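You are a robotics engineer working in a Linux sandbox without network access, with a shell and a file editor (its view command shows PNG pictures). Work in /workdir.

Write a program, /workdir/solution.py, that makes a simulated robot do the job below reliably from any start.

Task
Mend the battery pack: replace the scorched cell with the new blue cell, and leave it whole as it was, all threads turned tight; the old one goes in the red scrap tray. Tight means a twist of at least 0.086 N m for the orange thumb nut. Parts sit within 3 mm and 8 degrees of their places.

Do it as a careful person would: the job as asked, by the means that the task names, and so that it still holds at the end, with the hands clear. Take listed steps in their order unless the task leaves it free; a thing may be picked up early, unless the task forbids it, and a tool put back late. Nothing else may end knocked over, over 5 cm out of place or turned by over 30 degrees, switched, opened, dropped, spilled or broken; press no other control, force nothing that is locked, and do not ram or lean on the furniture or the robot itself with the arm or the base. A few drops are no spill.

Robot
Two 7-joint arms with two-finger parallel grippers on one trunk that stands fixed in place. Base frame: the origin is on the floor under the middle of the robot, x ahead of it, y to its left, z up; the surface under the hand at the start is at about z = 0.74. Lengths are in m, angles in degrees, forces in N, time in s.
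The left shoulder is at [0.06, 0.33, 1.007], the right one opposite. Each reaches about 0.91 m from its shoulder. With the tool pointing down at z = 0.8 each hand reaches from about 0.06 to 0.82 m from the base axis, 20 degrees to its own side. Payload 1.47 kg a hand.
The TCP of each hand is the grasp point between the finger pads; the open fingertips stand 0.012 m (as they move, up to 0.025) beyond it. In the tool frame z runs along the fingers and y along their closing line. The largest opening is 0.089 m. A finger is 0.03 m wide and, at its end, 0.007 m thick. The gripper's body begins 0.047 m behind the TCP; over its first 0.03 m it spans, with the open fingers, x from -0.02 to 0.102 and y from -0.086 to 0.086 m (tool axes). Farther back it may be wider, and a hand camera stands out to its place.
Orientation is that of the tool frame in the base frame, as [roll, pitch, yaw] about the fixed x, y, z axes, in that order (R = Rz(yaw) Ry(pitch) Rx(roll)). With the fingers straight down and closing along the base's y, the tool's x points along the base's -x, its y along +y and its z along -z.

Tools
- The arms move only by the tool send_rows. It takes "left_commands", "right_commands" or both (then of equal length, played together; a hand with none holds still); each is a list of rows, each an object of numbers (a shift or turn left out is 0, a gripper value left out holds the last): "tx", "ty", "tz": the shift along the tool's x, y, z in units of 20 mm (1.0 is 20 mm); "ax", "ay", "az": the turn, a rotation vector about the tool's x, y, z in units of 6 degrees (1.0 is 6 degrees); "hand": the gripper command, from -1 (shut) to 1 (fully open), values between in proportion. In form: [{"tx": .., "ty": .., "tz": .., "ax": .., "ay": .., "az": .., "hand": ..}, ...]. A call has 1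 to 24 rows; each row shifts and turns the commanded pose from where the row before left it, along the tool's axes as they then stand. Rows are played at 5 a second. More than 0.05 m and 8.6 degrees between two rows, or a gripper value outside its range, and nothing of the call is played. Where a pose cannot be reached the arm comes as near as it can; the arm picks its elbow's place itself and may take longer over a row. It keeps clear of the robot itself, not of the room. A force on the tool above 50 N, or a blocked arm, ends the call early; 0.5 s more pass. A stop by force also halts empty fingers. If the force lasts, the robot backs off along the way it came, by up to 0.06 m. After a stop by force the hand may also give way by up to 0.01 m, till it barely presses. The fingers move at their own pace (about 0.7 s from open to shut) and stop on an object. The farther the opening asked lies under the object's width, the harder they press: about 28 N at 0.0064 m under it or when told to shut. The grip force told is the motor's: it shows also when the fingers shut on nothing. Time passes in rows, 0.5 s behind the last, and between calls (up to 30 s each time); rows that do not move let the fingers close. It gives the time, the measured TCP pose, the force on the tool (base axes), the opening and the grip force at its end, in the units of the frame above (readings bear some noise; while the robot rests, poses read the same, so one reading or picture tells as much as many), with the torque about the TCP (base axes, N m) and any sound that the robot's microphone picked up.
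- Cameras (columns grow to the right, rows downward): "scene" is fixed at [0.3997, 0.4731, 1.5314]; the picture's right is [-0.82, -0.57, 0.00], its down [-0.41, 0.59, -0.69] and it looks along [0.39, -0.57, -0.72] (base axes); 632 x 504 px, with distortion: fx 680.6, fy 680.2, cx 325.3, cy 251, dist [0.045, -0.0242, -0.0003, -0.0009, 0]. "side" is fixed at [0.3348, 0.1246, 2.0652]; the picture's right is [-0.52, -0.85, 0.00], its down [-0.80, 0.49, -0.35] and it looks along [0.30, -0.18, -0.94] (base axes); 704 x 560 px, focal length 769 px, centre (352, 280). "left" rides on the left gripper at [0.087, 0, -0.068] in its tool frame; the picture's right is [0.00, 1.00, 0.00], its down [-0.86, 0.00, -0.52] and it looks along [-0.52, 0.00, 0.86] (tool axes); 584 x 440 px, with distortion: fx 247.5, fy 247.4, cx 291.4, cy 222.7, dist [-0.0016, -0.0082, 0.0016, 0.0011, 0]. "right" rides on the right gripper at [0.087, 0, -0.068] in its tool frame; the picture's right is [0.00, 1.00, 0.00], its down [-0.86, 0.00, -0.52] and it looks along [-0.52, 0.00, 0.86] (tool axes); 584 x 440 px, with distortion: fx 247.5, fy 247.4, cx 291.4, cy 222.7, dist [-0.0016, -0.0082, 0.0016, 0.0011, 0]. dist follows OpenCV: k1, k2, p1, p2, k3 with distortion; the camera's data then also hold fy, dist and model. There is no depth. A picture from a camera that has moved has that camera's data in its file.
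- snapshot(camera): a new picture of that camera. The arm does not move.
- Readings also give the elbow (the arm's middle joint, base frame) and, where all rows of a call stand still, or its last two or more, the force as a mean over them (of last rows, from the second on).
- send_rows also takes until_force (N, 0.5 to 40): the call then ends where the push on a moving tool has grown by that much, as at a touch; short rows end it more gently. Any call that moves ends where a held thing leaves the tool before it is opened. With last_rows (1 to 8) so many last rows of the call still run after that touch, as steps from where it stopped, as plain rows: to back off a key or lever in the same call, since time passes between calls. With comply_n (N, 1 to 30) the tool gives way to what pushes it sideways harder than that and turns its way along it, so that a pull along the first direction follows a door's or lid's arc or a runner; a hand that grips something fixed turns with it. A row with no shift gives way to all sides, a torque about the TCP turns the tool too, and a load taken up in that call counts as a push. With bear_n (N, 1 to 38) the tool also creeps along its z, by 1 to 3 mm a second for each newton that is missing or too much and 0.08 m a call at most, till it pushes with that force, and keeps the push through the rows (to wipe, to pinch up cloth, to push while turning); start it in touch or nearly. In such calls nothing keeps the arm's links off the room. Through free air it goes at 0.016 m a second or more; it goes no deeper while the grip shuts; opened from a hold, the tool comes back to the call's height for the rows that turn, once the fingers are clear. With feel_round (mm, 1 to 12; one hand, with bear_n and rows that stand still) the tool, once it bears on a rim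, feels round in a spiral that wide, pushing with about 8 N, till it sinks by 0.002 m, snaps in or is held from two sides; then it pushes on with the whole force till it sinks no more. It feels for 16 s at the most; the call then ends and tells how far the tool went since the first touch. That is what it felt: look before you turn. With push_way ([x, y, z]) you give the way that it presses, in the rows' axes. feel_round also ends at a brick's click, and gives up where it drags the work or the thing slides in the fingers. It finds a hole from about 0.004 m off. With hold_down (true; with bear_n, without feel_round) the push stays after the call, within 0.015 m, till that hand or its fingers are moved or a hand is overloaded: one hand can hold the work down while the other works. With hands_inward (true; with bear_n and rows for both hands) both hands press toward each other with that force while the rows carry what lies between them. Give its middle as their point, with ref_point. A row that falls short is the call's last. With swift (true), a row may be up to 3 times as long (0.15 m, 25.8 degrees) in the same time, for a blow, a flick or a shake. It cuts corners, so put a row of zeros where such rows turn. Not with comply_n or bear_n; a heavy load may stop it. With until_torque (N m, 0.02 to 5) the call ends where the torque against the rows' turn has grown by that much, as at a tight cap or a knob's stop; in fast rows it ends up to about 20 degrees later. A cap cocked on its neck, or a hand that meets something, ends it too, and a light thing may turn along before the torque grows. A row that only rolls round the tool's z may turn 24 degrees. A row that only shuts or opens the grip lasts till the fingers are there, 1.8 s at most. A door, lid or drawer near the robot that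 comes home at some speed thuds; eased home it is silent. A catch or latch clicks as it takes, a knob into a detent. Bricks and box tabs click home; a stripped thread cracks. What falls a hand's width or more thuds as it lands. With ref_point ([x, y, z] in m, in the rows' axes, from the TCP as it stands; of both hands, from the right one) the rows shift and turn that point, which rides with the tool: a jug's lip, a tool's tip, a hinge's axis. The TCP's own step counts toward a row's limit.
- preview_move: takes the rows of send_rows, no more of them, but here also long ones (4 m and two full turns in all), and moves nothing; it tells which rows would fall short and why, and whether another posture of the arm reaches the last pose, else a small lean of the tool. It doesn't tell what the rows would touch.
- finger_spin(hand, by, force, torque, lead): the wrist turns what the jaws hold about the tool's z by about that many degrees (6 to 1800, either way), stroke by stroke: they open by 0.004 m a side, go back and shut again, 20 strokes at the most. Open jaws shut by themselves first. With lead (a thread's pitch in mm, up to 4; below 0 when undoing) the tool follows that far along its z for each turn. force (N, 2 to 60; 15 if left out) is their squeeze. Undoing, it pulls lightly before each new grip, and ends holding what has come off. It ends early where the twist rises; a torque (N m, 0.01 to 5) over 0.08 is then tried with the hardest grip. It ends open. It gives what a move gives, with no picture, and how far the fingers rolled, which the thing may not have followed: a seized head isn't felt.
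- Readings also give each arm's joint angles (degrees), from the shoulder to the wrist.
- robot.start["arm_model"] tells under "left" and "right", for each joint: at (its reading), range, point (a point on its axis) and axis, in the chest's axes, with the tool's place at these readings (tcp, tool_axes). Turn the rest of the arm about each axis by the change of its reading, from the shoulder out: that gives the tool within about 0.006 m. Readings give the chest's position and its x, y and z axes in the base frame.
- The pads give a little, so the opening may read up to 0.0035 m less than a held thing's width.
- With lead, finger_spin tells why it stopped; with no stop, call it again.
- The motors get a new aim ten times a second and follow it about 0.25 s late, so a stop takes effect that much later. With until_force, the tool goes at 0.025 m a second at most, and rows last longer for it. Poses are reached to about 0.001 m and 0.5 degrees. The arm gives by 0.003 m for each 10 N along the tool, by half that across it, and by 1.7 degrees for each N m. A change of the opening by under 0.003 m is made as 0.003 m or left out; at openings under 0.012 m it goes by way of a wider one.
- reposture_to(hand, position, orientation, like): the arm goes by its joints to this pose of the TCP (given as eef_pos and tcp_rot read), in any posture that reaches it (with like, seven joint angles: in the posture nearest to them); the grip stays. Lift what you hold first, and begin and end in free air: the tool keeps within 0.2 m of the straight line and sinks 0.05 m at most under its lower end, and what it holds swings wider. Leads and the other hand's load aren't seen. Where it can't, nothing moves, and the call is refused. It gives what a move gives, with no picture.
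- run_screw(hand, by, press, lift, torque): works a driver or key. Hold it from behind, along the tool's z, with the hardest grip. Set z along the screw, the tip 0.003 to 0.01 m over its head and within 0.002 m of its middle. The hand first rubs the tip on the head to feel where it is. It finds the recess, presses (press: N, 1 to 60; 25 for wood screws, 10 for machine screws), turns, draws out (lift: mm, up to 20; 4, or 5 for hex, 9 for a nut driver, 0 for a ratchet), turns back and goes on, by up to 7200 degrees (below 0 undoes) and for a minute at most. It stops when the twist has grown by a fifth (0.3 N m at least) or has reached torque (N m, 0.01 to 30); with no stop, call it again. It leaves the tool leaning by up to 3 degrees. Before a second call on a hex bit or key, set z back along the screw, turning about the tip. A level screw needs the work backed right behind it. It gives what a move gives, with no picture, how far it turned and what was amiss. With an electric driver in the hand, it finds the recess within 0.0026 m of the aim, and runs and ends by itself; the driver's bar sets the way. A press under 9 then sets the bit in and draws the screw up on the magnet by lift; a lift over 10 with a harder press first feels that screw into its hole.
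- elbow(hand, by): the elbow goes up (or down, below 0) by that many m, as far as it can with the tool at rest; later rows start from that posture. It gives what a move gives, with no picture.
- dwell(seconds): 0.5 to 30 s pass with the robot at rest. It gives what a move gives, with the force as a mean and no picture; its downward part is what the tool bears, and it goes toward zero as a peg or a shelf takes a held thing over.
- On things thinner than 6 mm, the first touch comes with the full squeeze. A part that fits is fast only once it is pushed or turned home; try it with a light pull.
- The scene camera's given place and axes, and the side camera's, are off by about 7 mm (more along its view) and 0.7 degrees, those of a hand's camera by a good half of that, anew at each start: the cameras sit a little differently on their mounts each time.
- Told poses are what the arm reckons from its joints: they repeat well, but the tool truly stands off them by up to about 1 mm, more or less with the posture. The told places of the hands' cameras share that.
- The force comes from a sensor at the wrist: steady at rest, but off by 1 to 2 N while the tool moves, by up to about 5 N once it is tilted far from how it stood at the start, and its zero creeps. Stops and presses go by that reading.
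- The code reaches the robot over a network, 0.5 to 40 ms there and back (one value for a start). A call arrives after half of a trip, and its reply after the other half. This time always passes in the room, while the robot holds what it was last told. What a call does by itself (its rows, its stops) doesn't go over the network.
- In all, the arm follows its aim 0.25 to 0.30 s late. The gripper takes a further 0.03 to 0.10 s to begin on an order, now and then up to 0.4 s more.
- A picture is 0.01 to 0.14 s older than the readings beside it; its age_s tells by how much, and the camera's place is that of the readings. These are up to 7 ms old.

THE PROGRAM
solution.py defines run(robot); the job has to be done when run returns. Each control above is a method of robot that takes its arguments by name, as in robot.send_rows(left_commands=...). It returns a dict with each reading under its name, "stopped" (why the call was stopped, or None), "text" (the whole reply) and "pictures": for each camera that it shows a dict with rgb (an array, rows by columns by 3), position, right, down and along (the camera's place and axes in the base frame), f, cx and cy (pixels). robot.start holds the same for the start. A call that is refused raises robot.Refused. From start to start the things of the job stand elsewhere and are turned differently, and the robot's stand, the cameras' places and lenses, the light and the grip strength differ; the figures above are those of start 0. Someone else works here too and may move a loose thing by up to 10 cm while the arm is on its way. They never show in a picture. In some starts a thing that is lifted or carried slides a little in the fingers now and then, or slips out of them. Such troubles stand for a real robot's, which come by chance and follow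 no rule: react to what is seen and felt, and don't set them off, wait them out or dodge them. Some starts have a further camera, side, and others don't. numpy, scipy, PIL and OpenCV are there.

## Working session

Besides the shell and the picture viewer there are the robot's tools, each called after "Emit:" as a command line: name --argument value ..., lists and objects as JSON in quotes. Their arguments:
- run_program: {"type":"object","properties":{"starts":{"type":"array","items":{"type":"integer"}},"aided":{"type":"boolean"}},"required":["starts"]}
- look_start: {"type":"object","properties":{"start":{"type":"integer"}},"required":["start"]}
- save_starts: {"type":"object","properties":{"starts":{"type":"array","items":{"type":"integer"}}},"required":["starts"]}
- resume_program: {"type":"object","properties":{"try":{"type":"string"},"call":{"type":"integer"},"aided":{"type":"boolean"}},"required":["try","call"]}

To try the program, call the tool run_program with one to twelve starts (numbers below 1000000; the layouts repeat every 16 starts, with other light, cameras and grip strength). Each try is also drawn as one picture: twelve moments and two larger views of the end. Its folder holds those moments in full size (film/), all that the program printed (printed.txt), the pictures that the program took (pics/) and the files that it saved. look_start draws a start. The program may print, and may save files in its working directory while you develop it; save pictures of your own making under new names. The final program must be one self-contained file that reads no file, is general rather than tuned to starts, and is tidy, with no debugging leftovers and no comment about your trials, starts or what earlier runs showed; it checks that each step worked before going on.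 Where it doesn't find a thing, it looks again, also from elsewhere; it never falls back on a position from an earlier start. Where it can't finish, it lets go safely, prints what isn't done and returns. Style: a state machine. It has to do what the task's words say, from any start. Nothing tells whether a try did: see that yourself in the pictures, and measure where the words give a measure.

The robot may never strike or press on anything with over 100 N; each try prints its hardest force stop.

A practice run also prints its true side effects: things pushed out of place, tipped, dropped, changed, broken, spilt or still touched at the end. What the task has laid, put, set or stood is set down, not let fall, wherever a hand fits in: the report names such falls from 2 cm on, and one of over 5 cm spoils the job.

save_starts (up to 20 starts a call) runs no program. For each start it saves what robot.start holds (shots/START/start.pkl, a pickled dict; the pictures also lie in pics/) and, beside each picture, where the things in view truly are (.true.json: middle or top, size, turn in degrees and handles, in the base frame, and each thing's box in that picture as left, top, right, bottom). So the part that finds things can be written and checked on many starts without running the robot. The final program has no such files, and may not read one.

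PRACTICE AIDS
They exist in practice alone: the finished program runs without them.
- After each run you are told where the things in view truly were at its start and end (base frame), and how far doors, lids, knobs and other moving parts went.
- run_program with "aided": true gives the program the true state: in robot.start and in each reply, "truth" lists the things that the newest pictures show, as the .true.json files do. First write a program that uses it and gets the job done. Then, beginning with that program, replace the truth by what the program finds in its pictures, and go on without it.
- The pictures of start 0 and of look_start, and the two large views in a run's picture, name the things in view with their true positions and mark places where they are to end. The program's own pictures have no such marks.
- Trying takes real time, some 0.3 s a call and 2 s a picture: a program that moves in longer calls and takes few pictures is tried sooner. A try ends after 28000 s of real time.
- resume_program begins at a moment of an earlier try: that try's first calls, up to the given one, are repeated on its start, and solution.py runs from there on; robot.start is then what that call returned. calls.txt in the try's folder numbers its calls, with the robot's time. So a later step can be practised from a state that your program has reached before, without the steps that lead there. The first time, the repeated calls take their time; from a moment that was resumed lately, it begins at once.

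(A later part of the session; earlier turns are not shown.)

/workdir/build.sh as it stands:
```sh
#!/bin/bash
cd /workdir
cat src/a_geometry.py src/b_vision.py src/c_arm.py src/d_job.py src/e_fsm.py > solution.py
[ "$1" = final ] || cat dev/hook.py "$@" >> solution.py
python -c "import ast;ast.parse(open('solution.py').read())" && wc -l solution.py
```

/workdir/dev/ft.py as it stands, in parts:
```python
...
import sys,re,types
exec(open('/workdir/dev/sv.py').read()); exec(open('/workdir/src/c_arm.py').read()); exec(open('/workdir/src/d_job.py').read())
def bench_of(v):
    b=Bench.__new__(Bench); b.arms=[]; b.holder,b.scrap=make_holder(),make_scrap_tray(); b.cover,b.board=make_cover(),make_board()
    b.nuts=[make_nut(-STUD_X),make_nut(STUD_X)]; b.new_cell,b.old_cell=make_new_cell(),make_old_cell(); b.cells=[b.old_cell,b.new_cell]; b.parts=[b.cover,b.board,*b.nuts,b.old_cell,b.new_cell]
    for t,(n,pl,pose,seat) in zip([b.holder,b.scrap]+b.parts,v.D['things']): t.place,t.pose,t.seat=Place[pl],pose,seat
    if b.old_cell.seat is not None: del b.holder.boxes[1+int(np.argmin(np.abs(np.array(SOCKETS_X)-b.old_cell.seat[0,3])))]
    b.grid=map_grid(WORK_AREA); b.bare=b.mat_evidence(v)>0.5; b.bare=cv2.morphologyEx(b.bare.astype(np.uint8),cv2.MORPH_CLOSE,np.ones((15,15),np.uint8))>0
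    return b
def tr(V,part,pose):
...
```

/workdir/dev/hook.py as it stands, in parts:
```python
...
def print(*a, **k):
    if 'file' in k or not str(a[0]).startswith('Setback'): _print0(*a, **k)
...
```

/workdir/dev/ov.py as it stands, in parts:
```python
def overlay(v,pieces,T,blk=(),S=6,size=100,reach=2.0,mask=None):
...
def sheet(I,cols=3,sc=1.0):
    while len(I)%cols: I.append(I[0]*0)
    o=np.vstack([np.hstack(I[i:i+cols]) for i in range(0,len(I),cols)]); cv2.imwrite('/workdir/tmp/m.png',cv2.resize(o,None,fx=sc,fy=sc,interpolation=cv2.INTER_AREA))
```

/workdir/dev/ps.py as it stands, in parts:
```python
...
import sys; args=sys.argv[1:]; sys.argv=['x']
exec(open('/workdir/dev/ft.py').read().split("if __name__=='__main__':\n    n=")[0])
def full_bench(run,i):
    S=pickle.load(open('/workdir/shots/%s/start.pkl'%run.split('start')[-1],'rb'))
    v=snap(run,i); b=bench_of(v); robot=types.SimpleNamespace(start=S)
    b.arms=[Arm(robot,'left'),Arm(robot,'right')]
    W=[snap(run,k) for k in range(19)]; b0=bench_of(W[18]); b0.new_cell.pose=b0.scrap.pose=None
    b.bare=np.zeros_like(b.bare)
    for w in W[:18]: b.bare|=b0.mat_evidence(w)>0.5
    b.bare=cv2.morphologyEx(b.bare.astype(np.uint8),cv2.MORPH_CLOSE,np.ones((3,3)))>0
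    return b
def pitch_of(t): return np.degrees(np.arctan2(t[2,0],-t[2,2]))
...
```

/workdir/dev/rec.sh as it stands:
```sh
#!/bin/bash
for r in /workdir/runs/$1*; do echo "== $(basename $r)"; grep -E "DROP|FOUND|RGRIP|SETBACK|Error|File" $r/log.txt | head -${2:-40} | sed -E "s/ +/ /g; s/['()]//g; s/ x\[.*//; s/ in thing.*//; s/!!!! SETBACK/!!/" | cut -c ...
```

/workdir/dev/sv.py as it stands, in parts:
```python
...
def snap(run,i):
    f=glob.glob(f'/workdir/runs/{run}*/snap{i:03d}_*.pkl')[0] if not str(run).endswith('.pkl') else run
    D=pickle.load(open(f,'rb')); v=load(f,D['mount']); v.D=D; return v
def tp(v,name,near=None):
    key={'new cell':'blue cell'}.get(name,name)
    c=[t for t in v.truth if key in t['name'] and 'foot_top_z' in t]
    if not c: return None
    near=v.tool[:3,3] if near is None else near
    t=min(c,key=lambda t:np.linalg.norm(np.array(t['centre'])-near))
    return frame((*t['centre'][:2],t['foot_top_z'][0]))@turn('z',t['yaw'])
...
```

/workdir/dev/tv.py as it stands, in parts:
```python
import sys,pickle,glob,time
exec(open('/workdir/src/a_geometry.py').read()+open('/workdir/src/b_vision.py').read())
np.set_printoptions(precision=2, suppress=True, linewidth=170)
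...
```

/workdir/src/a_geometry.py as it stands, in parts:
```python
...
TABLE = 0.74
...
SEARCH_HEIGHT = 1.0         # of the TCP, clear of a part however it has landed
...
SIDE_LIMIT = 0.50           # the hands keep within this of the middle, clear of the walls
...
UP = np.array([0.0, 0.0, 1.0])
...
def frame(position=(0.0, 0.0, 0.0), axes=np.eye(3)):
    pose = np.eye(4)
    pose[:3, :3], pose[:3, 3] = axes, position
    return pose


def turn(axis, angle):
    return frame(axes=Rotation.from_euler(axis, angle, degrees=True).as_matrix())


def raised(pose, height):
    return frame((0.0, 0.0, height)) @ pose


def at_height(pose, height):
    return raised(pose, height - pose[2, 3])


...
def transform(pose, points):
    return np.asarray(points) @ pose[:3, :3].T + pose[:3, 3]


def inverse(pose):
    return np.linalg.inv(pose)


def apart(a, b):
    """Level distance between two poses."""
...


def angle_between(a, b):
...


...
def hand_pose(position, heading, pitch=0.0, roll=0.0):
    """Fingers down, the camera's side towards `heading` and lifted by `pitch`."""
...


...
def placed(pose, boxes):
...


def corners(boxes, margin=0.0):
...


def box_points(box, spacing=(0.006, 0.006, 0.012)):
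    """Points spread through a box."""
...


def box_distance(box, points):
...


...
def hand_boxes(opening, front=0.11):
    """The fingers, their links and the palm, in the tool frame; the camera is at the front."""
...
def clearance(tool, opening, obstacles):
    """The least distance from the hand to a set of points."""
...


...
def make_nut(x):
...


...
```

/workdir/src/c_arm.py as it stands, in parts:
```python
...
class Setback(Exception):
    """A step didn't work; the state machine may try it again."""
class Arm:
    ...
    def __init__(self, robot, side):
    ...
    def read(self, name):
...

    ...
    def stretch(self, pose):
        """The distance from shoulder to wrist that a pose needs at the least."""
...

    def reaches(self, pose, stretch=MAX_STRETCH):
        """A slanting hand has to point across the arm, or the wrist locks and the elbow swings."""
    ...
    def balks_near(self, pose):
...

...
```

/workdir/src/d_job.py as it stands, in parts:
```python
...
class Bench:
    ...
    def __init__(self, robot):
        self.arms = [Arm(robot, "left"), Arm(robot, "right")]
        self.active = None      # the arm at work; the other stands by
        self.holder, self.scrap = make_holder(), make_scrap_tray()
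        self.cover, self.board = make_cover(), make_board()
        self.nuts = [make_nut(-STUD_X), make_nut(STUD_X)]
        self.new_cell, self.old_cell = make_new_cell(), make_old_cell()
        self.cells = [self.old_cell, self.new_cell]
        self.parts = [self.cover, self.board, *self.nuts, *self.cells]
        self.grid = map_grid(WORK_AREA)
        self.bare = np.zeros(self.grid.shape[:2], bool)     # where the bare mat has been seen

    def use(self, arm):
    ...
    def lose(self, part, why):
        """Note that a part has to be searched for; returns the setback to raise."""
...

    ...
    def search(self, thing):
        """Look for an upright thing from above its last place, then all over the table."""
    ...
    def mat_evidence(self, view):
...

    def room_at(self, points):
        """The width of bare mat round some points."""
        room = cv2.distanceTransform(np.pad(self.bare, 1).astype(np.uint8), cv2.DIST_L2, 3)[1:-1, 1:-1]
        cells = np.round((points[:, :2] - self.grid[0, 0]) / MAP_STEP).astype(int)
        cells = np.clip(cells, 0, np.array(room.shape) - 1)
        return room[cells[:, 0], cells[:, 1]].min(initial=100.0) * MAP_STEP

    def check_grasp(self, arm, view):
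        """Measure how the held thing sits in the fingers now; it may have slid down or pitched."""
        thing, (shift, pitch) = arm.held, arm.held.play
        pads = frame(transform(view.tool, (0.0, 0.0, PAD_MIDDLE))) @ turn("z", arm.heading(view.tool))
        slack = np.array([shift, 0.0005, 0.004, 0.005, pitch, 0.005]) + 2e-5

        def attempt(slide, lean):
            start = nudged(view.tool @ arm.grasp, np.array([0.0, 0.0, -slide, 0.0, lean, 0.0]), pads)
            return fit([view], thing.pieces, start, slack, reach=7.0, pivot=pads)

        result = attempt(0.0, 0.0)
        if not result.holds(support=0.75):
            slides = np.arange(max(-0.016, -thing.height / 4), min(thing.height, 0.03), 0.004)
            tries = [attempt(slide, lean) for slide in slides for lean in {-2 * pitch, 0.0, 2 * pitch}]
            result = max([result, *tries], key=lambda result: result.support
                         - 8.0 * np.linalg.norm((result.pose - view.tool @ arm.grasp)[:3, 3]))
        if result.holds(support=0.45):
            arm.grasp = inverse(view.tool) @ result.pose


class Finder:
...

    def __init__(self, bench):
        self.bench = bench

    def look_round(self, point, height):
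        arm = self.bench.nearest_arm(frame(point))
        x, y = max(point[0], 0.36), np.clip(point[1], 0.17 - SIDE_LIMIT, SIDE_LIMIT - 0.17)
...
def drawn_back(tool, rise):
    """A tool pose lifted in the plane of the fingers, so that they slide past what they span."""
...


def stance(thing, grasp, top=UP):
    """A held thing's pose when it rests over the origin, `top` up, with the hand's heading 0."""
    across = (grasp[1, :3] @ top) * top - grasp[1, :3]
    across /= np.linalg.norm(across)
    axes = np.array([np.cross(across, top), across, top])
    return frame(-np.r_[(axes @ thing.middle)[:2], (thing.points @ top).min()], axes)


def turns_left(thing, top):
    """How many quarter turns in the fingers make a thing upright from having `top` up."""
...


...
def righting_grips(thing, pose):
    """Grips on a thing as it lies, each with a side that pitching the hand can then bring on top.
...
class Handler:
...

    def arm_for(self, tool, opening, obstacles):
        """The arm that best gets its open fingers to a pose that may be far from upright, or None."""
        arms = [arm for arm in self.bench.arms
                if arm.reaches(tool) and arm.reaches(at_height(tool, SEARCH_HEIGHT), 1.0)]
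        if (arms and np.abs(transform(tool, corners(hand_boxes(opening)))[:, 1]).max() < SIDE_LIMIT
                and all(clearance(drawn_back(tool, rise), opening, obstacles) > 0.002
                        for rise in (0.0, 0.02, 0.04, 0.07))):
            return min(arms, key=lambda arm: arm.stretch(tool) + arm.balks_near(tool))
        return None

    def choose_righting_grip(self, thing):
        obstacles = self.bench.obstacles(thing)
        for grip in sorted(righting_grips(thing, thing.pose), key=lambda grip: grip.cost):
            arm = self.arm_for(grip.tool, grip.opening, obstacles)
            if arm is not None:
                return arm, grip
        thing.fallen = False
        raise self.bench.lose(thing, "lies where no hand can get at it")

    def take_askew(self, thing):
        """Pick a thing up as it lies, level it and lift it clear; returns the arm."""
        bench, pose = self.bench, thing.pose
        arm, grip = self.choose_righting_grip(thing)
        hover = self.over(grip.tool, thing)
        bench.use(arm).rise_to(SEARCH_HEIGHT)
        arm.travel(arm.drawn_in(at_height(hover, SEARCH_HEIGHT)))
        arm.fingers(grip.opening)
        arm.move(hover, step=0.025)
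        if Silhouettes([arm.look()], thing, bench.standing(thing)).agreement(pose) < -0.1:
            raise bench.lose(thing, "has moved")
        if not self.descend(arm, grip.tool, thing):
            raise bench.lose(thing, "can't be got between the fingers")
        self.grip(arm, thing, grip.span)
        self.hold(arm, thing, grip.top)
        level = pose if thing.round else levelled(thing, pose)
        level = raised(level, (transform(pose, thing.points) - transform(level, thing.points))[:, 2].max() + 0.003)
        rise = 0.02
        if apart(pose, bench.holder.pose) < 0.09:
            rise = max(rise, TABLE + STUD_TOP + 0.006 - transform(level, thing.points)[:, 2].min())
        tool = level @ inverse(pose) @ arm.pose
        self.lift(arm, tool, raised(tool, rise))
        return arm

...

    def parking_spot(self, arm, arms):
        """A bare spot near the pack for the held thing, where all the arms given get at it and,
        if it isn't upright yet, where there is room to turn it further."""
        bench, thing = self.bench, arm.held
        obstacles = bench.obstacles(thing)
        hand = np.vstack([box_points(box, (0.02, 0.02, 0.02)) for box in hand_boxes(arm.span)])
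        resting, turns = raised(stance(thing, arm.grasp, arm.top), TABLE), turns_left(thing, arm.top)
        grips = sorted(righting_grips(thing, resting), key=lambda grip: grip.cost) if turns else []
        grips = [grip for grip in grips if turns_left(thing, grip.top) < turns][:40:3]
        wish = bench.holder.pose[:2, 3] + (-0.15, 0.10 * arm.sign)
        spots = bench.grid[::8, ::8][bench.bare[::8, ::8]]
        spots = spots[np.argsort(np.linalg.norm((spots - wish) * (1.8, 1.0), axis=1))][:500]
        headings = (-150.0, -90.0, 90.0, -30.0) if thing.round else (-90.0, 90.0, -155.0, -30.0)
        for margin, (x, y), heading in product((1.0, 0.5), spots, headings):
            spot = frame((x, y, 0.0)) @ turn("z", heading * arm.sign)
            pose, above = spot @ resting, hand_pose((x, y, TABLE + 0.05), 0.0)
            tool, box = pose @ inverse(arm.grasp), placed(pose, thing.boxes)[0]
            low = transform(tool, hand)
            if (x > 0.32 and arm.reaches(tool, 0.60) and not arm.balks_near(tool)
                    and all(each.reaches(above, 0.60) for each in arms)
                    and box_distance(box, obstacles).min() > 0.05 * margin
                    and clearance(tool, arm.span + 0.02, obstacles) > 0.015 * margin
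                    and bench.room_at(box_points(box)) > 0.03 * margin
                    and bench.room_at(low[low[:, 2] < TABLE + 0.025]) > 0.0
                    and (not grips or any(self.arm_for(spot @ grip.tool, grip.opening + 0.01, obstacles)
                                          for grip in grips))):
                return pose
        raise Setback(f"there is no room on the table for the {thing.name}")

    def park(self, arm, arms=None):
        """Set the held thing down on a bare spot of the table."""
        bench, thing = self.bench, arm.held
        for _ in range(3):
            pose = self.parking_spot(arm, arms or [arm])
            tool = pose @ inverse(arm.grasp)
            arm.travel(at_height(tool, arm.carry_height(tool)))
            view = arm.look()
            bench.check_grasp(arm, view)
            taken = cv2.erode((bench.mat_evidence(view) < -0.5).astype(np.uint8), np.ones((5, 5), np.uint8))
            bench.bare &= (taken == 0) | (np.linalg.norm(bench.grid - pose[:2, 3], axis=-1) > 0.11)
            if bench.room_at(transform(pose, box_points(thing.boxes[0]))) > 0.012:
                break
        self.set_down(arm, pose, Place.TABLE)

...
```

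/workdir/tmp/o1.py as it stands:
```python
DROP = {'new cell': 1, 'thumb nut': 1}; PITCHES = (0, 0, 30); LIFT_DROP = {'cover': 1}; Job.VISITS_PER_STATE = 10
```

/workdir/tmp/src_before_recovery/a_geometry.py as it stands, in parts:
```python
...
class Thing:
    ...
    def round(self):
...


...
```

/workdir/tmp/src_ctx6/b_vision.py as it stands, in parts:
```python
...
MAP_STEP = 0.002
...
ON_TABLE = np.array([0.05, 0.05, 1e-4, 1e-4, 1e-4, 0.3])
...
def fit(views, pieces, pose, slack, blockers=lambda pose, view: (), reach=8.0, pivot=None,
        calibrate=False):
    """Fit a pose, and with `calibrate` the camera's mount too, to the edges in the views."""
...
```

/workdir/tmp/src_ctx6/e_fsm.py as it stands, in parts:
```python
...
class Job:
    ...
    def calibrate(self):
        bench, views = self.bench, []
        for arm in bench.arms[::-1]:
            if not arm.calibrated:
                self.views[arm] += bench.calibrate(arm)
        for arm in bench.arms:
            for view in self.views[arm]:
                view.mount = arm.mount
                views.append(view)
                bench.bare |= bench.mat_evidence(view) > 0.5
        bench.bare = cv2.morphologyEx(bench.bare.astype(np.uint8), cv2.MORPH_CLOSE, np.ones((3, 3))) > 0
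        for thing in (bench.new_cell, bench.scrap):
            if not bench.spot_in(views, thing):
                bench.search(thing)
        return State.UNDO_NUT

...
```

```bash
cd /workdir; cat > dev/sub.py <<'E'
def sub(f,a,b):
    f='/workdir/src/'+{'a':'a_geometry','b':'b_vision','c':'c_arm','d':'d_job','e':'e_fsm'}.get(f,f)+'.py'
    s=open(f).read(); assert s.count(a)==1,(f,a,s.count(a)); open(f,'w').write(s.replace(a,b))
def between(f,a,z,b):
    f='/workdir/src/'+{'a':'a_geometry','b':'b_vision','c':'c_arm','d':'d_job','e':'e_fsm'}.get(f,f)+'.py'
    s=open(f).read(); assert s.count(a)==1,(f,a,s.count(a)); i=s.index(a); j=s.index(z,i+len(a)); open(f,'w').write(s[:i]+b+s[j:])
E
python - <<'E'
exec(open('/workdir/dev/sub.py').read())
between('d','    def arm_for(','    def take_askew','''    def arm_for(self, tool, opening, obstacles):
        """The arm that best gets its open fingers to a pose that may slant, or None."""
        arms = [arm for arm in self.bench.arms
                if arm.reaches(tool) and arm.reaches(at_height(tool, SEARCH_HEIGHT), 1.0)]
        if arms and off_the_walls(tool) and all(
                clearance(drawn_back(tool, rise), opening, obstacles) > 0.002
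                for rise in (0.0, 0.02, 0.04, 0.07)):
            return min(arms, key=lambda arm: arm.stretch(tool) + arm.balks_near(tool))
        return None

    def choose_righting_grip(self, thing):
        """The cheapest grip that an arm gets to; one like those tried before costs more."""
        def cost(grip):
            return grip.cost + 0.4 * sum(
                apart(grip.tool, tool) < 0.015 and angle_between(grip.tool, tool) < 20.0
                for tool in self.tried)

        obstacles = self.bench.obstacles(thing)
        for grip in sorted(righting_grips(thing, thing.pose), key=cost):
            arm = self.arm_for(grip.tool, grip.opening, obstacles)
            if arm is not None:
                self.tried.append(grip.tool)
                return arm, grip
        thing.fallen = False
        raise self.bench.lose(thing, "lies where no hand can get at it")

''')
sub('d','''    def __init__(self, bench):
        self.bench = bench

    def grips(''','''    def __init__(self, bench):
        self.bench = bench
        self.tried = []     # the tool poses of grips tried on things that lay askew

    def grips(''')
sub('d','''def stance(''','''def off_the_walls(tool):
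    return np.abs(transform(tool, corners(hand_boxes(0.018)))[:, 1]).max() < SIDE_LIMIT


def stance(''')
between('d','    def parking_spot(','    def park(self','''    def parking_spot(self, arm, arms):
        """A bare spot near the pack for the held thing, where all the arms given get at it and,
        if it isn't upright yet, where there is room to turn it further."""
        bench, thing = self.bench, arm.held
        obstacles = bench.obstacles(thing)
        hand = np.vstack([box_points(box, (0.02, 0.02, 0.02)) for box in hand_boxes(arm.span)])
        resting = raised(stance(thing, arm.grasp, arm.top), TABLE)
        turns = turns_left(thing, arm.top)
        grips = sorted(righting_grips(thing, resting), key=lambda grip: grip.cost) if turns else []
        grips = [grip for grip in grips if turns_left(thing, grip.top) < turns][:45:3]

        def suits(spot, margin):
            pose, above = spot @ resting, spot @ hand_pose((TABLE + 0.05) * UP, 0.0)
            tool, box = pose @ inverse(arm.grasp), placed(pose, thing.boxes)[0]
            low = transform(tool, hand)
            return (arm.reaches(tool, 0.60) and not arm.balks_near(tool)
                    and all(each.reaches(above, 0.60) for each in arms)
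                    and bench.room_at(box_points(box)) > 0.03 * margin
                    and bench.room_at(low[low[:, 2] < TABLE + 0.025]) > 0.0
                    and box_distance(box, obstacles).min() > 0.05 * margin
                    and clearance(tool, arm.span + 0.02, obstacles) > 0.015 * margin
                    and off_the_walls(tool)
                    and (not grips or margin < 0.5
                         or any(self.arm_for(spot @ grip.tool, grip.opening + 0.01, obstacles)
                                for grip in grips)))

        wish = bench.holder.pose[:2, 3] + (-0.15, 0.10 * arm.sign)
        places = bench.grid[::8, ::8][bench.room[::8, ::8] > 0.01]
        places = places[places[:, 0] > 0.32]
        places = places[np.argsort(np.linalg.norm((places - wish) * (1.8, 1.0), axis=1))]
        headings = (-150.0, -90.0, 90.0, -30.0) if thing.round else (-90.0, 90.0, -155.0, -30.0)
        for margin, count in ((1.0, 400), (0.5, len(places)), (0.25, len(places))):
            for (x, y), heading in product(places[:count], (*headings, -120.0, -60.0, 60.0, 120.0)):
                spot = frame((x, y, 0.0)) @ turn("z", heading * arm.sign)
                if (heading in headings or margin < 1.0) and suits(spot, margin):
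                    return spot @ resting
        raise Setback(f"there is no room on the table for the {thing.name}")

''')
sub('d','''        self.bare = np.zeros(self.grid.shape[:2], bool)     # where the bare mat has been seen
''','''        self.room = np.zeros(self.grid.shape[:2])       # the width of bare mat round each spot
''')
between('d','    def room_at(','    def check_grasp','''    def chart_room(self, bare):
        padded = np.pad(bare, 1).astype(np.uint8)
        self.room = cv2.distanceTransform(padded, cv2.DIST_L2, 3)[1:-1, 1:-1] * MAP_STEP

    def room_at(self, points):
        """The least width of bare mat round some points."""
        cells = np.round((points[:, :2] - self.grid[0, 0]) / MAP_STEP).astype(int)
        cells = np.clip(cells, 0, np.array(self.room.shape) - 1)
        return self.room[cells[:, 0], cells[:, 1]].min(initial=1.0)

''')
sub('d','''            bench.bare &= (taken == 0) | (np.linalg.norm(bench.grid - pose[:2, 3], axis=-1) > 0.11)
''','''            near = np.linalg.norm(bench.grid - pose[:2, 3], axis=-1) < 0.11
            bench.chart_room((bench.room > 0.0) & ~(near & (taken > 0)))
''')
sub('e','''                bench.bare |= bench.mat_evidence(view) > 0.5
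        bench.bare = cv2.morphologyEx(bench.bare.astype(np.uint8), cv2.MORPH_CLOSE, np.ones((3, 3))) > 0
''','''        bare = np.any([bench.mat_evidence(view) > 0.5 for view in views], axis=0)
        bench.chart_room(cv2.morphologyEx(bare.astype(np.uint8), cv2.MORPH_CLOSE, np.ones((3, 3))))
''')
import re
s=open('/workdir/dev/ps.py').read()
s=s.replace("b.bare=np.zeros_like(b.bare)","b.bare=np.zeros_like(b.bare)").replace("np.ones((3,3)))>0\n","np.ones((3,3)))>0; b.chart_room(b.bare)\n"); open('/workdir/dev/ps.py','w').write(s)
s=open('/workdir/dev/ft.py').read()
s=s.replace("np.ones((15,15),np.uint8))>0\n","np.ones((15,15),np.uint8))>0; b.chart_room(b.bare)\n"); open('/workdir/dev/ft.py','w').write(s)
E
grep -n "\.bare" src/*.py
(python dev/ps.py 032_start29 44 cover 14 > tmp/s1.txt 2>&1 &) ; python dev/ps.py 032_start29 60 cell 24 > tmp/s2.txt 2>&1;  python dev/ps.py 032_start29 60 board 14 >> tmp/s2.txt 2>&1; sleep 5; cat tmp/s1.txt tmp/s2.txt | cut -c1-220
```

```text
ok  [ 0.49 -0.29] gap 63 tilt 180 r[s39 p0 c2.02>p0 (0.40 -0.10)] r[s39 p-30 c1.28>p60 (0.44 -0.11)] r[s39 p60 c0.27>p-30 (0.40 -0.10)] 4s
ok  [ 0.33 -0.08] gap 37 tilt 90 r[s80 p-30 c1.35>p60 (0.35 -0.13)] l[s39 p60 c0.29>p-30 (0.37 0.05)] 2s
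ok  [ 0.53 -0.06] gap 4 tilt 90 r[s39 p60 c0.28>p-30 (0.40 -0.10)] 1s
ok  [0.42 0.06] gap 25 tilt 90 l[s39 p-30 c0.29>p60 (0.40 0.30)] 1s
ok  [ 0.46 -0.15] gap 27 tilt 90 l[s80 p-30 c1.37>p60 (0.44 0.06)] r[s39 p60 c0.28>p-30 (0.40 -0.10)] 2s
ok  [0.43 0.11] gap 18 tilt 180 l[s39 p-30 c1.27>p60 (0.40 0.22)] l[s39 p-30 c0.29>p60 (0.40 0.30)] 3s
ok  [0.45 0.32] gap 54 tilt 90 l[s39 p0 c1.08>p0 (0.36 0.05)] l[s39 p60 c0.26>p-30 (0.37 0.05)] 3s
ok  [ 0.31 -0.16] gap 84 tilt 90 r[s80 p-30 c1.37>p60 (0.35 -0.13)] l[s39 p60 c0.27>p-30 (0.37 0.05)] 2s
ok  [ 0.47 -0.1 ] gap 26 tilt 180 r[s39 p-30 c1.27>p60 (0.44 -0.11)] r[s39 p-30 c0.28>p60 (0.38 -0.10)] 3s
ok  [ 0.32 -0.04] gap 35 tilt 90 l[s80 p60 c1.33>p-30 (0.36 0.06)] r[s39 p-30 c0.28>p60 (0.40 -0.10)] 4s
ok  [0.38 0.03] gap 33 tilt 90 l[s80 p-30 c1.35>p60 (0.36 0.06)] r[s39 p-30 c0.28>p60 (0.38 -0.10)] 2s
ok  [0.34 0.1 ] gap 4 tilt 180 l[s39 p60 c1.29>p-30 (0.36 0.05)] l[s39 p60 c0.28>p-30 (0.37 0.05)] 3s
ok  [0.38 0.1 ] gap 26 tilt 180 l[s39 p0 c2.04>p0 (0.37 0.05)] l[s39 p-30 c1.28>p60 (0.40 0.22)] l[s39 p-30 c0.29>p60 (0.40 0.30)] 5s
ok  [ 0.53 -0.08] gap 13 tilt 90 r[s39 p60 c0.26>p-30 (0.40 -0.10)] 1s
14 of 14
ok  [ 0.57 -0.07] gap 12 tilt 90 r[s18 p-15 c1.17>p-15 (0.37 -0.06)] r[s18 p-30 c0.52>p60 (0.38 -0.06)] 1s
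ok  [ 0.49 -0.32] gap 121 tilt 90 r[s18 p60 c0.54>p-30 (0.38 -0.06)] 0s
ok  [ 0.33 -0.07] gap 46 tilt 90 r[s64 p0 c1.01>p0 (0.37 -0.04)] r[s18 p60 c0.54>p-30 (0.38 -0.06)] 0s
ok  [ 0.59 -0.02] gap 4 tilt 90 r[s18 p0 c1.02>p-0 (0.43 -0.10)] r[s18 p-30 c0.53>p60 (0.38 -0.06)] 0s
ok  [0.46 0.17] gap 17 tilt 90 l[s18 p15 c1.15>p15 (0.37 -0.10)] l[s18 p-30 c0.54>p60 (0.37 -0.05)] 1s
ok  [0.64 0.2 ] gap 17 tilt 90 l[s18 p0 c1.02>p0 (0.37 -0.10)] l[s18 p-30 c0.51>p60 (0.37 -0.05)] 1s
ok  [ 0.55 -0.13] gap 16 tilt 180 l[s18 p60 c1.32>p-30 (0.34 -0.06)] r[s64 p0 c1.00>p-0 (0.37 -0.04)] r[s18 p-30 c0.54>p60 (0.38 -0.06)] 2s
ok  [ 0.46 -0.14] gap 52 tilt 90 r[s18 p-30 c0.53>p60 (0.38 -0.06)] 0s
ok  [0.64 0.13] gap 13 tilt 90 l[s18 p-30 c0.54>p60 (0.37 -0.05)] 0s
ok  [0.5  0.19] gap 37 tilt 90 r[s64 p15 c1.07>p15 (0.40 -0.09)] r[s18 p-30 c0.53>p60 (0.38 -0.06)] 1s
ok  [0.38 0.13] gap 10 tilt 90 l[s18 p15 c1.15>p15 (0.37 -0.03)] r[s18 p-30 c0.51>p60 (0.38 -0.06)] 1s
ok  [0.41 0.28] gap 5 tilt 90 l[s18 p0 c1.03>p-0 (0.38 -0.03)] l[s18 p-30 c0.52>p60 (0.37 -0.05)] 1s
ok  [ 0.63 -0.03] gap 32 tilt 90 r[s64 p0 c1.02>p-0 (0.40 -0.09)] r[s18 p-30 c0.53>p60 (0.38 -0.06)] 1s
ok  [ 0.32 -0.16] gap 119 tilt 90 r[s64 p0 c1.01>p0 (0.37 -0.04)] r[s18 p-30 c0.52>p60 (0.38 -0.06)] 0s
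ok  [ 0.47 -0.1 ] gap 58 tilt 180 r[s18 p60 c1.31>p-30 (0.37 -0.10)] l[s18 p-30 c0.51>p60 (0.37 -0.05)] 1s
ok  [ 0.32 -0.04] gap 49 tilt 90 r[s64 p0 c1.01>p0 (0.37 -0.04)] r[s18 p-30 c0.53>p60 (0.38 -0.06)] 0s
ok  [0.46 0.06] gap 4 tilt 90 r[s64 p0 c1.01>p0 (0.37 -0.04)] r[s18 p-30 c0.53>p60 (0.38 -0.06)] 0s
ok  [0.65 0.19] gap 14 tilt 90 l[s18 p0 c1.02>p0 (0.37 -0.10)] l[s18 p-30 c0.53>p60 (0.37 -0.05)] 1s
ok  [0.33 0.13] gap 5 tilt 90 l[s18 p0 c1.02>p-0 (0.38 -0.03)] l[s18 p-30 c0.52>p60 (0.37 -0.05)] 1s
ok  [0.61 0.03] gap 16 tilt 90 l[s64 p0 c1.02>p-0 (0.37 -0.04)] r[s18 p-30 c0.54>p60 (0.38 -0.06)] 1s
ok  [ 0.57 -0.31] gap 63 tilt 90 r[s64 p0 c1.00>p0 (0.37 -0.04)] r[s18 p-30 c0.51>p60 (0.38 -0.06)] 0s
ok  [0.52 0.12] gap 4 tilt 180 l[s18 p60 c1.32>p-30 (0.34 0.10)] l[s18 p0 c1.02>p0 (0.37 -0.10)] l[s18 p-30 c0.52>p60 (0.37 -0.05)] 5s
ok  [ 0.49 -0.09] gap 4 tilt 90 r[s18 p-15 c1.17>p-15 (0.37 -0.06)] r[s18 p-30 c0.52>p60 (0.38 -0.06)] 1s
ok  [ 0.48 -0.1 ] gap 18 tilt 90 r[s18 p0 c1.02>p0 (0.37 -0.06)] r[s18 p-30 c0.53>p60 (0.38 -0.06)] 1s
24 of 24
ok  [0.43 0.12] gap 24 tilt 180 l[s26 p-30 c1.63>p60 (0.34 0.07)] l[s26 p60 c0.64>p-30 (0.38 0.06)] 1s
ok  [ 0.49 -0.29] gap 74 tilt 90 r[s10 p0 c2.12>p0 (0.40 -0.08)] r[s10 p-30 c1.36>p60 (0.38 -0.07)] l[s26 p-30 c0.67>p60 (0.40 -0.08)] 2s
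ok  [ 0.36 -0.05] gap 63 tilt 180 r[s26 p-30 c1.63>p60 (0.39 -0.07)] l[s26 p60 c0.65>p-30 (0.38 0.06)] 1s
ok  [0.43 0.1 ] gap 39 tilt 90 l[s10 p-30 c1.37>p60 (0.33 0.07)] r[s26 p60 c0.65>p-30 (0.38 -0.08)] 1s
ok  [ 0.44 -0.11] gap 47 tilt 180 l[s26 p-30 c1.65>p60 (0.37 -0.03)] r[s26 p-30 c0.69>p60 (0.37 -0.03)] 1s
ok  [0.43 0.11] gap 32 tilt 90 l[s10 p-30 c1.36>p60 (0.35 0.08)] r[s26 p60 c0.64>p-30 (0.38 -0.08)] 1s
ok  [0.36 0.16] gap 7 tilt 180 l[s26 p60 c1.68>p-30 (0.40 0.08)] l[s26 p60 c0.67>p-30 (0.38 0.06)] 1s
BAD [0.41 0.31] gap 23 tilt 90 lies where no hand can get at it 0s
ok  [ 0.64 -0.  ] gap 5 tilt 180 r[s26 p0 c2.25>p-0 (0.38 -0.08)] r[s26 p-30 c1.64>p60 (0.39 -0.07)] l[s26 p60 c0.63>p-30 (0.38 0.06)] 1s
ok  [ 0.35 -0.15] gap 110 tilt 180 r[s26 p-30 c1.62>p60 (0.39 -0.07)] l[s26 p60 c0.63>p-30 (0.38 0.06)] 1s
ok  [ 0.47 -0.1 ] gap 37 tilt 90 r[s10 p-30 c1.37>p60 (0.39 -0.06)] l[s26 p-30 c0.70>p60 (0.40 -0.10)] 1s
ok  [ 0.36 -0.05] gap 62 tilt 180 l[s26 p-30 c1.63>p60 (0.36 0.08)] l[s26 p60 c0.64>p-30 (0.38 0.06)] 1s
ok  [0.34 0.04] gap 43 tilt 180 l[s26 p-30 c1.64>p60 (0.37 -0.01)] r[s26 p-30 c0.67>p60 (0.37 -0.03)] 1s
ok  [0.34 0.1 ] gap 17 tilt 90 l[s10 p60 c1.36>p-30 (0.40 0.08)] r[s26 p60 c0.65>p-30 (0.38 -0.08)] 1s
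13 of 14
```

```bash
cd /workdir; echo "DROP = {'new cell': 1, 'thumb nut': 1}; PITCHES = (0, 30, 30); LIFT_DROP = {}; Job.VISITS_PER_STATE = 10" > tmp/o1.py; ./build.sh dev/drop.py tmp/o1.py
```

```text
2063 solution.py
```

Emit:
run_program --starts '[28,29,31]' --aided true

```text
start 28: the program ran to its end; ended at 1005 s after 525 calls; force stops 0; side effects: none; picture: runs/033_start28/film.png
truly, at the start (base frame, m): cell holder middle [0.576, -0.088, 0.795], turned -93.0 degrees; blue cell middle [0.501, 0.074, 0.776], turned -37.0 degrees; pack cover middle [0.576, -0.088, 0.796], turned -93.0 degrees; orange thumb nut middle [0.579, -0.021, 0.846], turned -93.0 degrees; orange thumb nut middle [0.573, -0.155, 0.846], turned -93.0 degrees; red scrap tray top [0.649, -0.269, 0.744], turned -93.0 degrees; red scrap tray middle [0.649, -0.269, 0.752], turned -93.0 degrees; pack parts tray middle [0.602, 0.146, 0.748], turned -89.0 degrees
truly, at the end (base frame, m): cell holder middle [0.576, -0.089, 0.795], turned -93.0 degrees; blue cell middle [0.501, 0.074, 0.776], turned -37.0 degrees; pack cover middle [0.576, -0.089, 0.796], turned -93.0 degrees; orange thumb nut middle [0.432, 0.015, 0.75], turned 42.0 degrees; orange thumb nut middle [0.379, -0.72, 0.749], turned -61.0 degrees; red scrap tray top [0.651, -0.269, 0.744], turned -93.0 degrees
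Not done: taking the thumb nuts off; lifting the cover off; lifting the contact board off; finding the scorched cell; putting the scorched cell in the scrap tray; fitting the new cell; refitting the contact board; refitting the cover; putting the thumb nuts back on; tightening the thumb nuts; checking the mended pack.
calls [525, 128]

start 29: the program ran to its end; ended at 1319 s after 832 calls; force stops 0; side effects: none; picture: runs/033_start29/film.png
truly, at the start (base frame, m): cell holder middle [0.543, 0.06, 0.795], turned -116.0 degrees; blue cell middle [0.499, 0.368, 0.776], turned 131.0 degrees; pack cover middle [0.543, 0.06, 0.796], turned -116.0 degrees; orange thumb nut middle [0.572, 0.12, 0.846], turned -116.0 degrees; orange thumb nut middle [0.514, -0.001, 0.846], turned -116.0 degrees; red scrap tray top [0.631, -0.138, 0.744], turned -73.0 degrees; red scrap tray middle [0.631, -0.138, 0.752], turned -73.0 degrees; orange workshop t-shirt middle [0.609, -0.439, 0.776], its own corners (two of the hem, then the upper outer ends) [[0.613, -0.358, 0.742], [0.632, -0.434, 0.741], [0.511, -0.455, 0.741], [0.682, -0.378, 0.743]], the middle of its top edge [0.557, -0.529, 0.742], 17% lying open; battery pack leaflet middle [0.828, -0.046, 0.873], turned -91.0 degrees
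truly, at the end (base frame, m): cell holder middle [0.548, 0.056, 0.795], turned -120.0 degrees; blue cell middle [0.536, 0.036, 0.788], turned 26.0 degrees; pack cover middle [0.547, 0.055, 0.796], turned -120.0 degrees; orange thumb nut middle [0.581, 0.114, 0.846], turned 47.0 degrees; orange thumb nut middle [0.514, -0.002, 0.846], turned -77.0 degrees; scorched cell middle [0.631, -0.137, 0.776], turned -31.0 degrees; red scrap tray top [0.631, -0.138, 0.744], turned -73.0 degrees; orange workshop t-shirt middle [0.609, -0.439, 0.776], its own corners (two of the hem, then the upper outer ends) [[0.613, -0.358, 0.742], [0.632, -0.434, 0.741], [0.511, -0.455, 0.741], [0.682, -0.378, 0.743]], the middle of its top edge [0.557, -0.529, 0.742], 17% lying open; pack parts tray middle [0.605, 0.324, 0.748], turned -86.0 degrees
The pack is mended and the scorched cell is in the scrap tray.
calls [832, 151]

start 31: the program ran to its end; ended at 1018 s after 594 calls; force stops 0; side effects: none; picture: runs/033_start31/film.png
truly, at the start (base frame, m): cell holder middle [0.573, -0.066, 0.795], turned -75.0 degrees; blue cell middle [0.669, 0.06, 0.776], turned -38.0 degrees; pack cover middle [0.573, -0.066, 0.796], turned -75.0 degrees; orange thumb nut middle [0.555, -0.001, 0.846], turned -75.0 degrees; orange thumb nut middle [0.591, -0.131, 0.846], turned -75.0 degrees; red scrap tray top [0.711, -0.279, 0.744], turned 58.0 degrees; pack parts tray middle [0.704, 0.16, 0.748], turned -90.0 degrees
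truly, at the end (base frame, m): cell holder middle [0.572, -0.066, 0.795], turned -75.0 degrees; blue cell middle [0.56, -0.022, 0.788], turned -75.0 degrees; blue cell middle [0.566, -0.044, 0.788], turned -75.0 degrees; blue cell middle [0.572, -0.066, 0.788], turned -75.0 degrees; blue cell middle [0.539, -0.13, 0.749], turned -171.0 degrees; blue cell middle [0.583, -0.111, 0.788], turned -75.0 degrees; contact board middle [0.4, -0.08, 0.745], turned -150.0 degrees; pack cover middle [0.416, -0.304, 0.78], turned -25.0 degrees; orange thumb nut middle [0.448, -0.224, 0.75], turned -168.0 degrees; orange thumb nut middle [0.517, -0.183, 0.749], turned 123.0 degrees; scorched cell middle [0.712, -0.278, 0.776], turned -30.0 degrees; red scrap tray top [0.712, -0.28, 0.744], turned 59.0 degrees
Not done: fitting the new cell; refitting the contact board; refitting the cover; putting the thumb nuts back on; tightening the thumb nuts; checking the mended pack.
calls [594, 159]
```

```bash
cd /workdir; dev/rec.sh 033 30; grep -c leant runs/033*/log.txt
```

```text
== 033_start28
>>>> DROP thumb nut f 0.23 pitch 30
!! the thumb nut slipped out of the fingers
 FOUND thumb nut ASKEW, mid [519. -49. 752.] err [-0.31 0.19 1.84] tilt 176 true tilt 180,
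 RGRIP thumb nut left cost 1.69 span 0.018 top [ 0.95 -0.31 -0. ] pitch 60 heading 31
 FOUND thumb nut ASKEW, mid [400. 29. 749.] err [ 0.29 -0.11 -0.01] tilt 90 true tilt 90,
 RGRIP thumb nut left cost 0.51 span 0.018 top [0. 0. 1.] pitch 60 heading -88
>>>> DROP thumb nut f 0.56 pitch 30
!! the thumb nut slipped out of the fingers
 FOUND thumb nut None
 FOUND thumb nut ASKEW, mid [773. -32. 768.] err [340.97 -46.69 17.56] tilt 100 true tilt 0,
 RGRIP thumb nut right cost 1.17 span 0.019 top [0.75 0.66 0. ] pitch 15 heading 8
!! the thumb nut has moved
 FOUND thumb nut ASKEW, mid [787. -34. 767.] err [355.02 -48.83 17.41] tilt 83 true tilt 0,
 RGRIP thumb nut left cost 1.25 span 0.019 top [0.75 0.66 0. ] pitch 45 heading 3
!! the thumb nut cant be got between the fingers
 FOUND thumb nut ASKEW, mid [789. -30. 767.] err [356.59 -44.51 16.58] tilt 97 true tilt 0,
 RGRIP thumb nut right cost 1.35 span 0.018 top [0.55 0.84 0. ] pitch -15 heading -82
!! the right hand didnt get where it was sent
 RGRIP thumb nut right cost 1.37 span 0.018 top [ 0.55 0.84 -0. ] pitch 15 heading 98
!! the thumb nut cant be got between the fingers
 FOUND thumb nut ASKEW, mid [793. -24. 768.] err [360.76 -38.82 17.58] tilt 82 true tilt 0,
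 RGRIP thumb nut right cost 1.20 span 0.019 top [1. 0.01 0. ] pitch 30 heading -5
!! the thumb nut has moved
 FOUND thumb nut ASKEW, mid [793. -28. 770.] err [361.41 -42.82 19.66] tilt 106 true tilt 0,
 RGRIP thumb nut left cost 1.52 span 0.018 top [ 0.97 0.24 -0. ] pitch 45 heading -86
!! the thumb nut cant be got between the fingers
 FOUND thumb nut ASKEW, mid [794. -23. 769.] err [361.89 -37.89 18.83] tilt 82 true tilt 0,
 RGRIP thumb nut right cost 1.68 span 0.018 top [ 1. 0.08 -0. ] pitch 45 heading 86
!! the thumb nut cant be got between the fingers
 FOUND thumb nut ASKEW, mid [795. -27. 771.] err [363. -41.66 20.64] tilt 102 true tilt 0,
== 033_start29
>>>> DROP thumb nut f 0.90 pitch 0
!! the thumb nut slipped out of the fingers
 FOUND thumb nut TABLE, mid [438. 151. 751.] err [-0.14 0.8 0.96] tilt 3 true tilt 0,
>>>> DROP thumb nut f 0.99 pitch 30
!! the thumb nut slipped out of the fingers
 FOUND thumb nut TABLE, mid [ 530. -105. 750.] err [ 0.34 -0.36 0.14] tilt 6 true tilt 0,
>>>> DROP new cell f 0.35 pitch 30
!! the new cell slipped out of the fingers
 FOUND new cell ASKEW, mid [456. 283. 749.] err [-0.32 -1.11 0.25] tilt 90 true tilt 90,
!! the new cell lies where no hand can get at it
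 FOUND new cell ASKEW, mid [455. 283. 749.] err [-0.57 -1.25 0.26] tilt 90 true tilt 90,
 RGRIP new cell left cost 1.59 span 0.018 top [-0.06 1. -0. ] pitch -15 heading 4
 FOUND new cell ASKEW, mid [351. -31. 749.] err [ 0.03 -0.04 -0.17] tilt 91 true tilt 90,
 RGRIP new cell left cost 0.51 span 0.018 top [0. 0. 1.] pitch -30 heading 90
!! the thumb nut isnt standing where it was
 FOUND thumb nut TABLE, mid [ 531. -105. 750.] err [0.66 0.28 0.25] tilt 4 true tilt 0,
!! the thumb nut isnt standing where it was
 FOUND thumb nut TABLE, mid [438. 150. 751.] err [-0.15 0.08 0.81] tilt 7 true tilt 0,
== 033_start31
>>>> DROP thumb nut f 0.18 pitch 30
!! the thumb nut slipped out of the fingers
 FOUND thumb nut ASKEW, mid [ 568. -193. 749.] err [ 0.18 0.27 -0.01] tilt 90 true tilt 90,
 RGRIP thumb nut right cost 1.11 span 0.019 top [1. 0.08 0. ] pitch -15 heading -63
 FOUND thumb nut ASKEW, mid [ 421. -161. 749.] err [ 0.69 -0.38 -0.02] tilt 90 true tilt 90,
 RGRIP thumb nut right cost 0.53 span 0.018 top [0. 0. 1.] pitch 60 heading -58
>>>> DROP thumb nut f 0.73 pitch 30
!! the thumb nut slipped out of the fingers
 FOUND thumb nut ASKEW, mid [ 426. -234. 749.] err [ 0.63 0.17 -0.02] tilt 90 true tilt 90,
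 RGRIP thumb nut right cost 0.55 span 0.018 top [0. 0. 1.] pitch 60 heading -82
>>>> DROP new cell f 0.90 pitch 30
!! the new cell slipped out of the fingers
 FOUND new cell ASKEW, mid [ 540. -130. 749.] err [0.64 0.1 0.21] tilt 90 true tilt 90,
!! the new cell lies where no hand can get at it
 FOUND new cell ASKEW, mid [ 540. -130. 749.] err [0.6 0.02 0.2 ] tilt 90 true tilt 90,
!! the new cell lies where no hand can get at it
 FOUND new cell ASKEW, mid [ 540. -129. 749.] err [0.64 0.5 0.23] tilt 90 true tilt 90,
!! the new cell lies where no hand can get at it
 FOUND new cell ASKEW, mid [ 540. -130. 749.] err [ 0.65 -0.06 0.22] tilt 90 true tilt 90,
!! the new cell lies where no hand can get at it
 FOUND new cell ASKEW, mid [ 540. -129. 749.] err [0.58 0.82 0.23] tilt 90 true tilt 90,
!! the new cell lies where no hand can get at it
 FOUND new cell ASKEW, mid [ 540. -129. 749.] err [0.61 0.75 0.23] tilt 90 true tilt 90,
!! the new cell lies where no hand can get at it
 FOUND new cell ASKEW, mid [ 540. -130. 749.] err [0.62 0.1 0.2 ] tilt 90 true tilt 90,
!! the new cell lies where no hand can get at it
 FOUND new cell ASKEW, mid [ 540. -130. 749.] err [ 0.66 -0.16 0.19] tilt 90 true tilt 90,
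!! the new cell lies where no hand can get at it
 FOUND new cell ASKEW, mid [ 539. -129. 749.] err [0.47 0.81 0.23] tilt 90 true tilt 90,
!! the new cell lies where no hand can get at it
runs/033_start28/log.txt:0
runs/033_start29/log.txt:0
runs/033_start31/log.txt:0
```

```bash
cd /workdir; grep -B9 -A1 "isn't standing" runs/033_start29/log.txt | grep -E "fit thumb|SNAP|SETB" | cut -c1-170; grep -B12 "no hand can" runs/033_start31/log.txt | grep SNAP | head -2;  grep -B12 "no hand can" runs/033_start29/log.txt | grep SNAP | head -2
```

```text
#516 SNAP 108 fit_nut/install/take_to/take/reach_for/close_in/look
   fit thumb nut 1 sup 0.62 vis 1.00 [ 530.7 -104.5  740. ] yaw -170.0 TRUE-ERR [ 0.68  0.47 -0.  ] yaw 0.0 tilt 0
   fit thumb nut 1 sup 0.62 vis 1.00 [ 530.6 -104.5  740. ] yaw 178.5 TRUE-ERR [ 0.64  0.47 -0.  ] yaw 0.0 tilt 0
!!!! SETBACK the thumb nut isn't standing where it was
#613 SNAP 123 fit_nut/install/take_to/take/reach_for/close_in/look
   fit thumb nut 1 sup 0.67 vis 1.00 [437.2 150.2 740. ] yaw -176.1 TRUE-ERR [-0.76  0.19 -0.  ] yaw 0.0 tilt 0
   fit thumb nut 1 sup 0.64 vis 1.00 [437.2 150.2 740. ] yaw -176.3 TRUE-ERR [-0.78  0.2  -0.  ] yaw 0.0 tilt 0
!!!! SETBACK the thumb nut isn't standing where it was
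#437 SNAP 86 find_part/find/look_round/look_from/look
#454 SNAP 94 find_part/find/look_round/look_from/look
#341 SNAP 65 find_part/find/look_round/look_from/look
#343 SNAP 66 find_part/find/look_round/look_from/look
```

```bash
cd /workdir; tail -22 dev/sv.py; cat dev/ov.py | head -30; grep -h "fit thumb nut 1" runs/029*/log.txt runs/03[123]*/log.txt | awk '{print $6}' | sort -n | tr '\n' ' '
```

```text
# helpers for snaps saved by the hook
exec(open('/workdir/dev/tv.py').read().split("if __name__")[0]); exec(open('/workdir/dev/ov.py').read())
MAKE={'thumb nut':lambda:make_nut(0),'cover':make_cover,'contact board':make_board,'new cell':make_new_cell,'scorched cell':make_old_cell,'scrap tray':make_scrap_tray,'cell holder':make_holder}
def snap(run,i):
    f=glob.glob(f'/workdir/runs/{run}*/snap{i:03d}_*.pkl')[0] if not str(run).endswith('.pkl') else run
    D=pickle.load(open(f,'rb')); v=load(f,D['mount']); v.D=D; return v
def tp(v,name,near=None):
    key={'new cell':'blue cell'}.get(name,name)
    c=[t for t in v.truth if key in t['name'] and 'foot_top_z' in t]
    if not c: return None
    near=v.tool[:3,3] if near is None else near
    t=min(c,key=lambda t:np.linalg.norm(np.array(t['centre'])-near))
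    return frame((*t['centre'][:2],t['foot_top_z'][0]))@turn('z',t['yaw'])
def crop(v,c,S=8,half=25,mask=None):
    c0=v.project(np.array([c]))[0]; n=int(2*half*S)
    M=np.array([[S,0,n/2-S*c0[0]],[0,S,n/2-S*c0[1]]])
    im=cv2.warpAffine(v.image[:,:,::-1].clip(0,255).astype(np.uint8),M,(n,n),flags=cv2.INTER_CUBIC)
    if mask:
        m=cv2.warpAffine(v.masks[mask].astype(np.uint8)*255,M,(n,n),flags=cv2.INTER_LINEAR)>127
        cv2.drawContours(im,cv2.findContours(m.astype(np.uint8),cv2.RETR_LIST,cv2.CHAIN_APPROX_NONE)[0],-1,(255,0,255),1)
    return im
def overlay(v,pieces,T,blk=(),S=6,size=100,reach=2.0,mask=None):
    c=v.project(transform(T,np.vstack([p.points for p in pieces]))); c0=(c.min(0)+c.max(0))/2
    size=max(size,int((c.max(0)-c.min(0)).max()+20)); S=600/size
    M=np.array([[S,0,300-S*c0[0]],[0,S,300-S*c0[1]]])
    im=cv2.warpAffine(v.image[:,:,::-1].clip(0,255).astype(np.uint8),M,(600,600),flags=cv2.INTER_CUBIC)
    if mask:
        m=cv2.warpAffine(v.masks[mask].astype(np.uint8)*255,M,(600,600),flags=cv2.INTER_LINEAR)>127
        cv2.drawContours(im,cv2.findContours(m.astype(np.uint8),cv2.RETR_LIST,cv2.CHAIN_APPROX_NONE)[0],-1,(255,0,255),1)
    for p in pieces:
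        X,n=outline(v,v.camera,transform(T,p.points)); uv=v.project(X); seen=v.sees(X,blk); o=edge_offsets(v,uv,n,p.colour,reach)
        for a,nn,s,oo in zip(uv,n,seen,o):
            q=tuple(np.round(M@np.r_[a,1]).astype(int))
            if not s: cv2.circle(im,q,1,(128,128,128),-1)
            elif np.isnan(oo): cv2.circle(im,q,2,(0,0,255),-1)
            else: cv2.circle(im,q,2,(0,255,0),-1); cv2.line(im,q,tuple(np.round(M@np.r_[a+nn*oo*2,1]).astype(int)),(0,255,255),1)
    return im
def sheet(I,cols=3,sc=1.0):
    while len(I)%cols: I.append(I[0]*0)
    o=np.vstack([np.hstack(I[i:i+cols]) for i in range(0,len(I),cols)]); cv2.imwrite('/workdir/tmp/m.png',cv2.resize(o,None,fx=sc,fy=sc,interpolation=cv2.INTER_AREA))
0.00 0.62 0.62 0.64 0.66 0.67 0.69 0.71 0.73 0.77 0.77 0.77 0.77 0.79 0.79 0.79 0.80 0.83 0.83 0.85 0.85 0.86 0.88 0.89 0.89 0.91 0.91 0.95 0.96 0.97 0.98 0.98 0.98 0.98 1.00 1.00 1.00 1.00 1.00 1.00 1.00 1.00 1.00 1.00 
```

```bash
cd /workdir; grep -h -B1 "fit thumb nut 1 sup 0.[67]" runs/029*/log.txt | grep -c SNAP; cat > tmp/a.py <<'E'
exec(open('/workdir/dev/sv.py').read())
import re
I=[]
L=[]
for f in sorted(glob.glob('/workdir/runs/029*/log.txt')+glob.glob('/workdir/runs/033_start29/log.txt')):
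    last=None
    for l in open(f):
        m=re.search(r'SNAP (\d+)',l)
        if m: last=int(m[1])
        m=re.search(r'fit thumb nut 1 sup (0\.[67]\d)',l)
        if m and (f.split('/')[-2],last) not in [x[:2] for x in L]: L.append((f.split('/')[-2],last,m[1]))
print(L)
for run,i,s in L[-8:]:
    v=snap(run,i); T=tp(v,'thumb nut'); n=make_nut(0); F=fit([v],n.pieces,T,ON_TABLE,reach=6)
    I.append(overlay(v,n.pieces,F.pose,size=50,mask='orange'))
sheet(I,4,0.65)
E
python tmp/a.py
```

```text
5
[('029_start20', 65, '0.79'), ('029_start20', 71, '0.79'), ('029_start24', 65, '0.77'), ('029_start26', 71, '0.79'), ('029_start27', 71, '0.77'), ('033_start29', 108, '0.62'), ('033_start29', 117, '0.71'), ('033_start29', 123, '0.67'), ('033_start29', 132, '0.73')]
```

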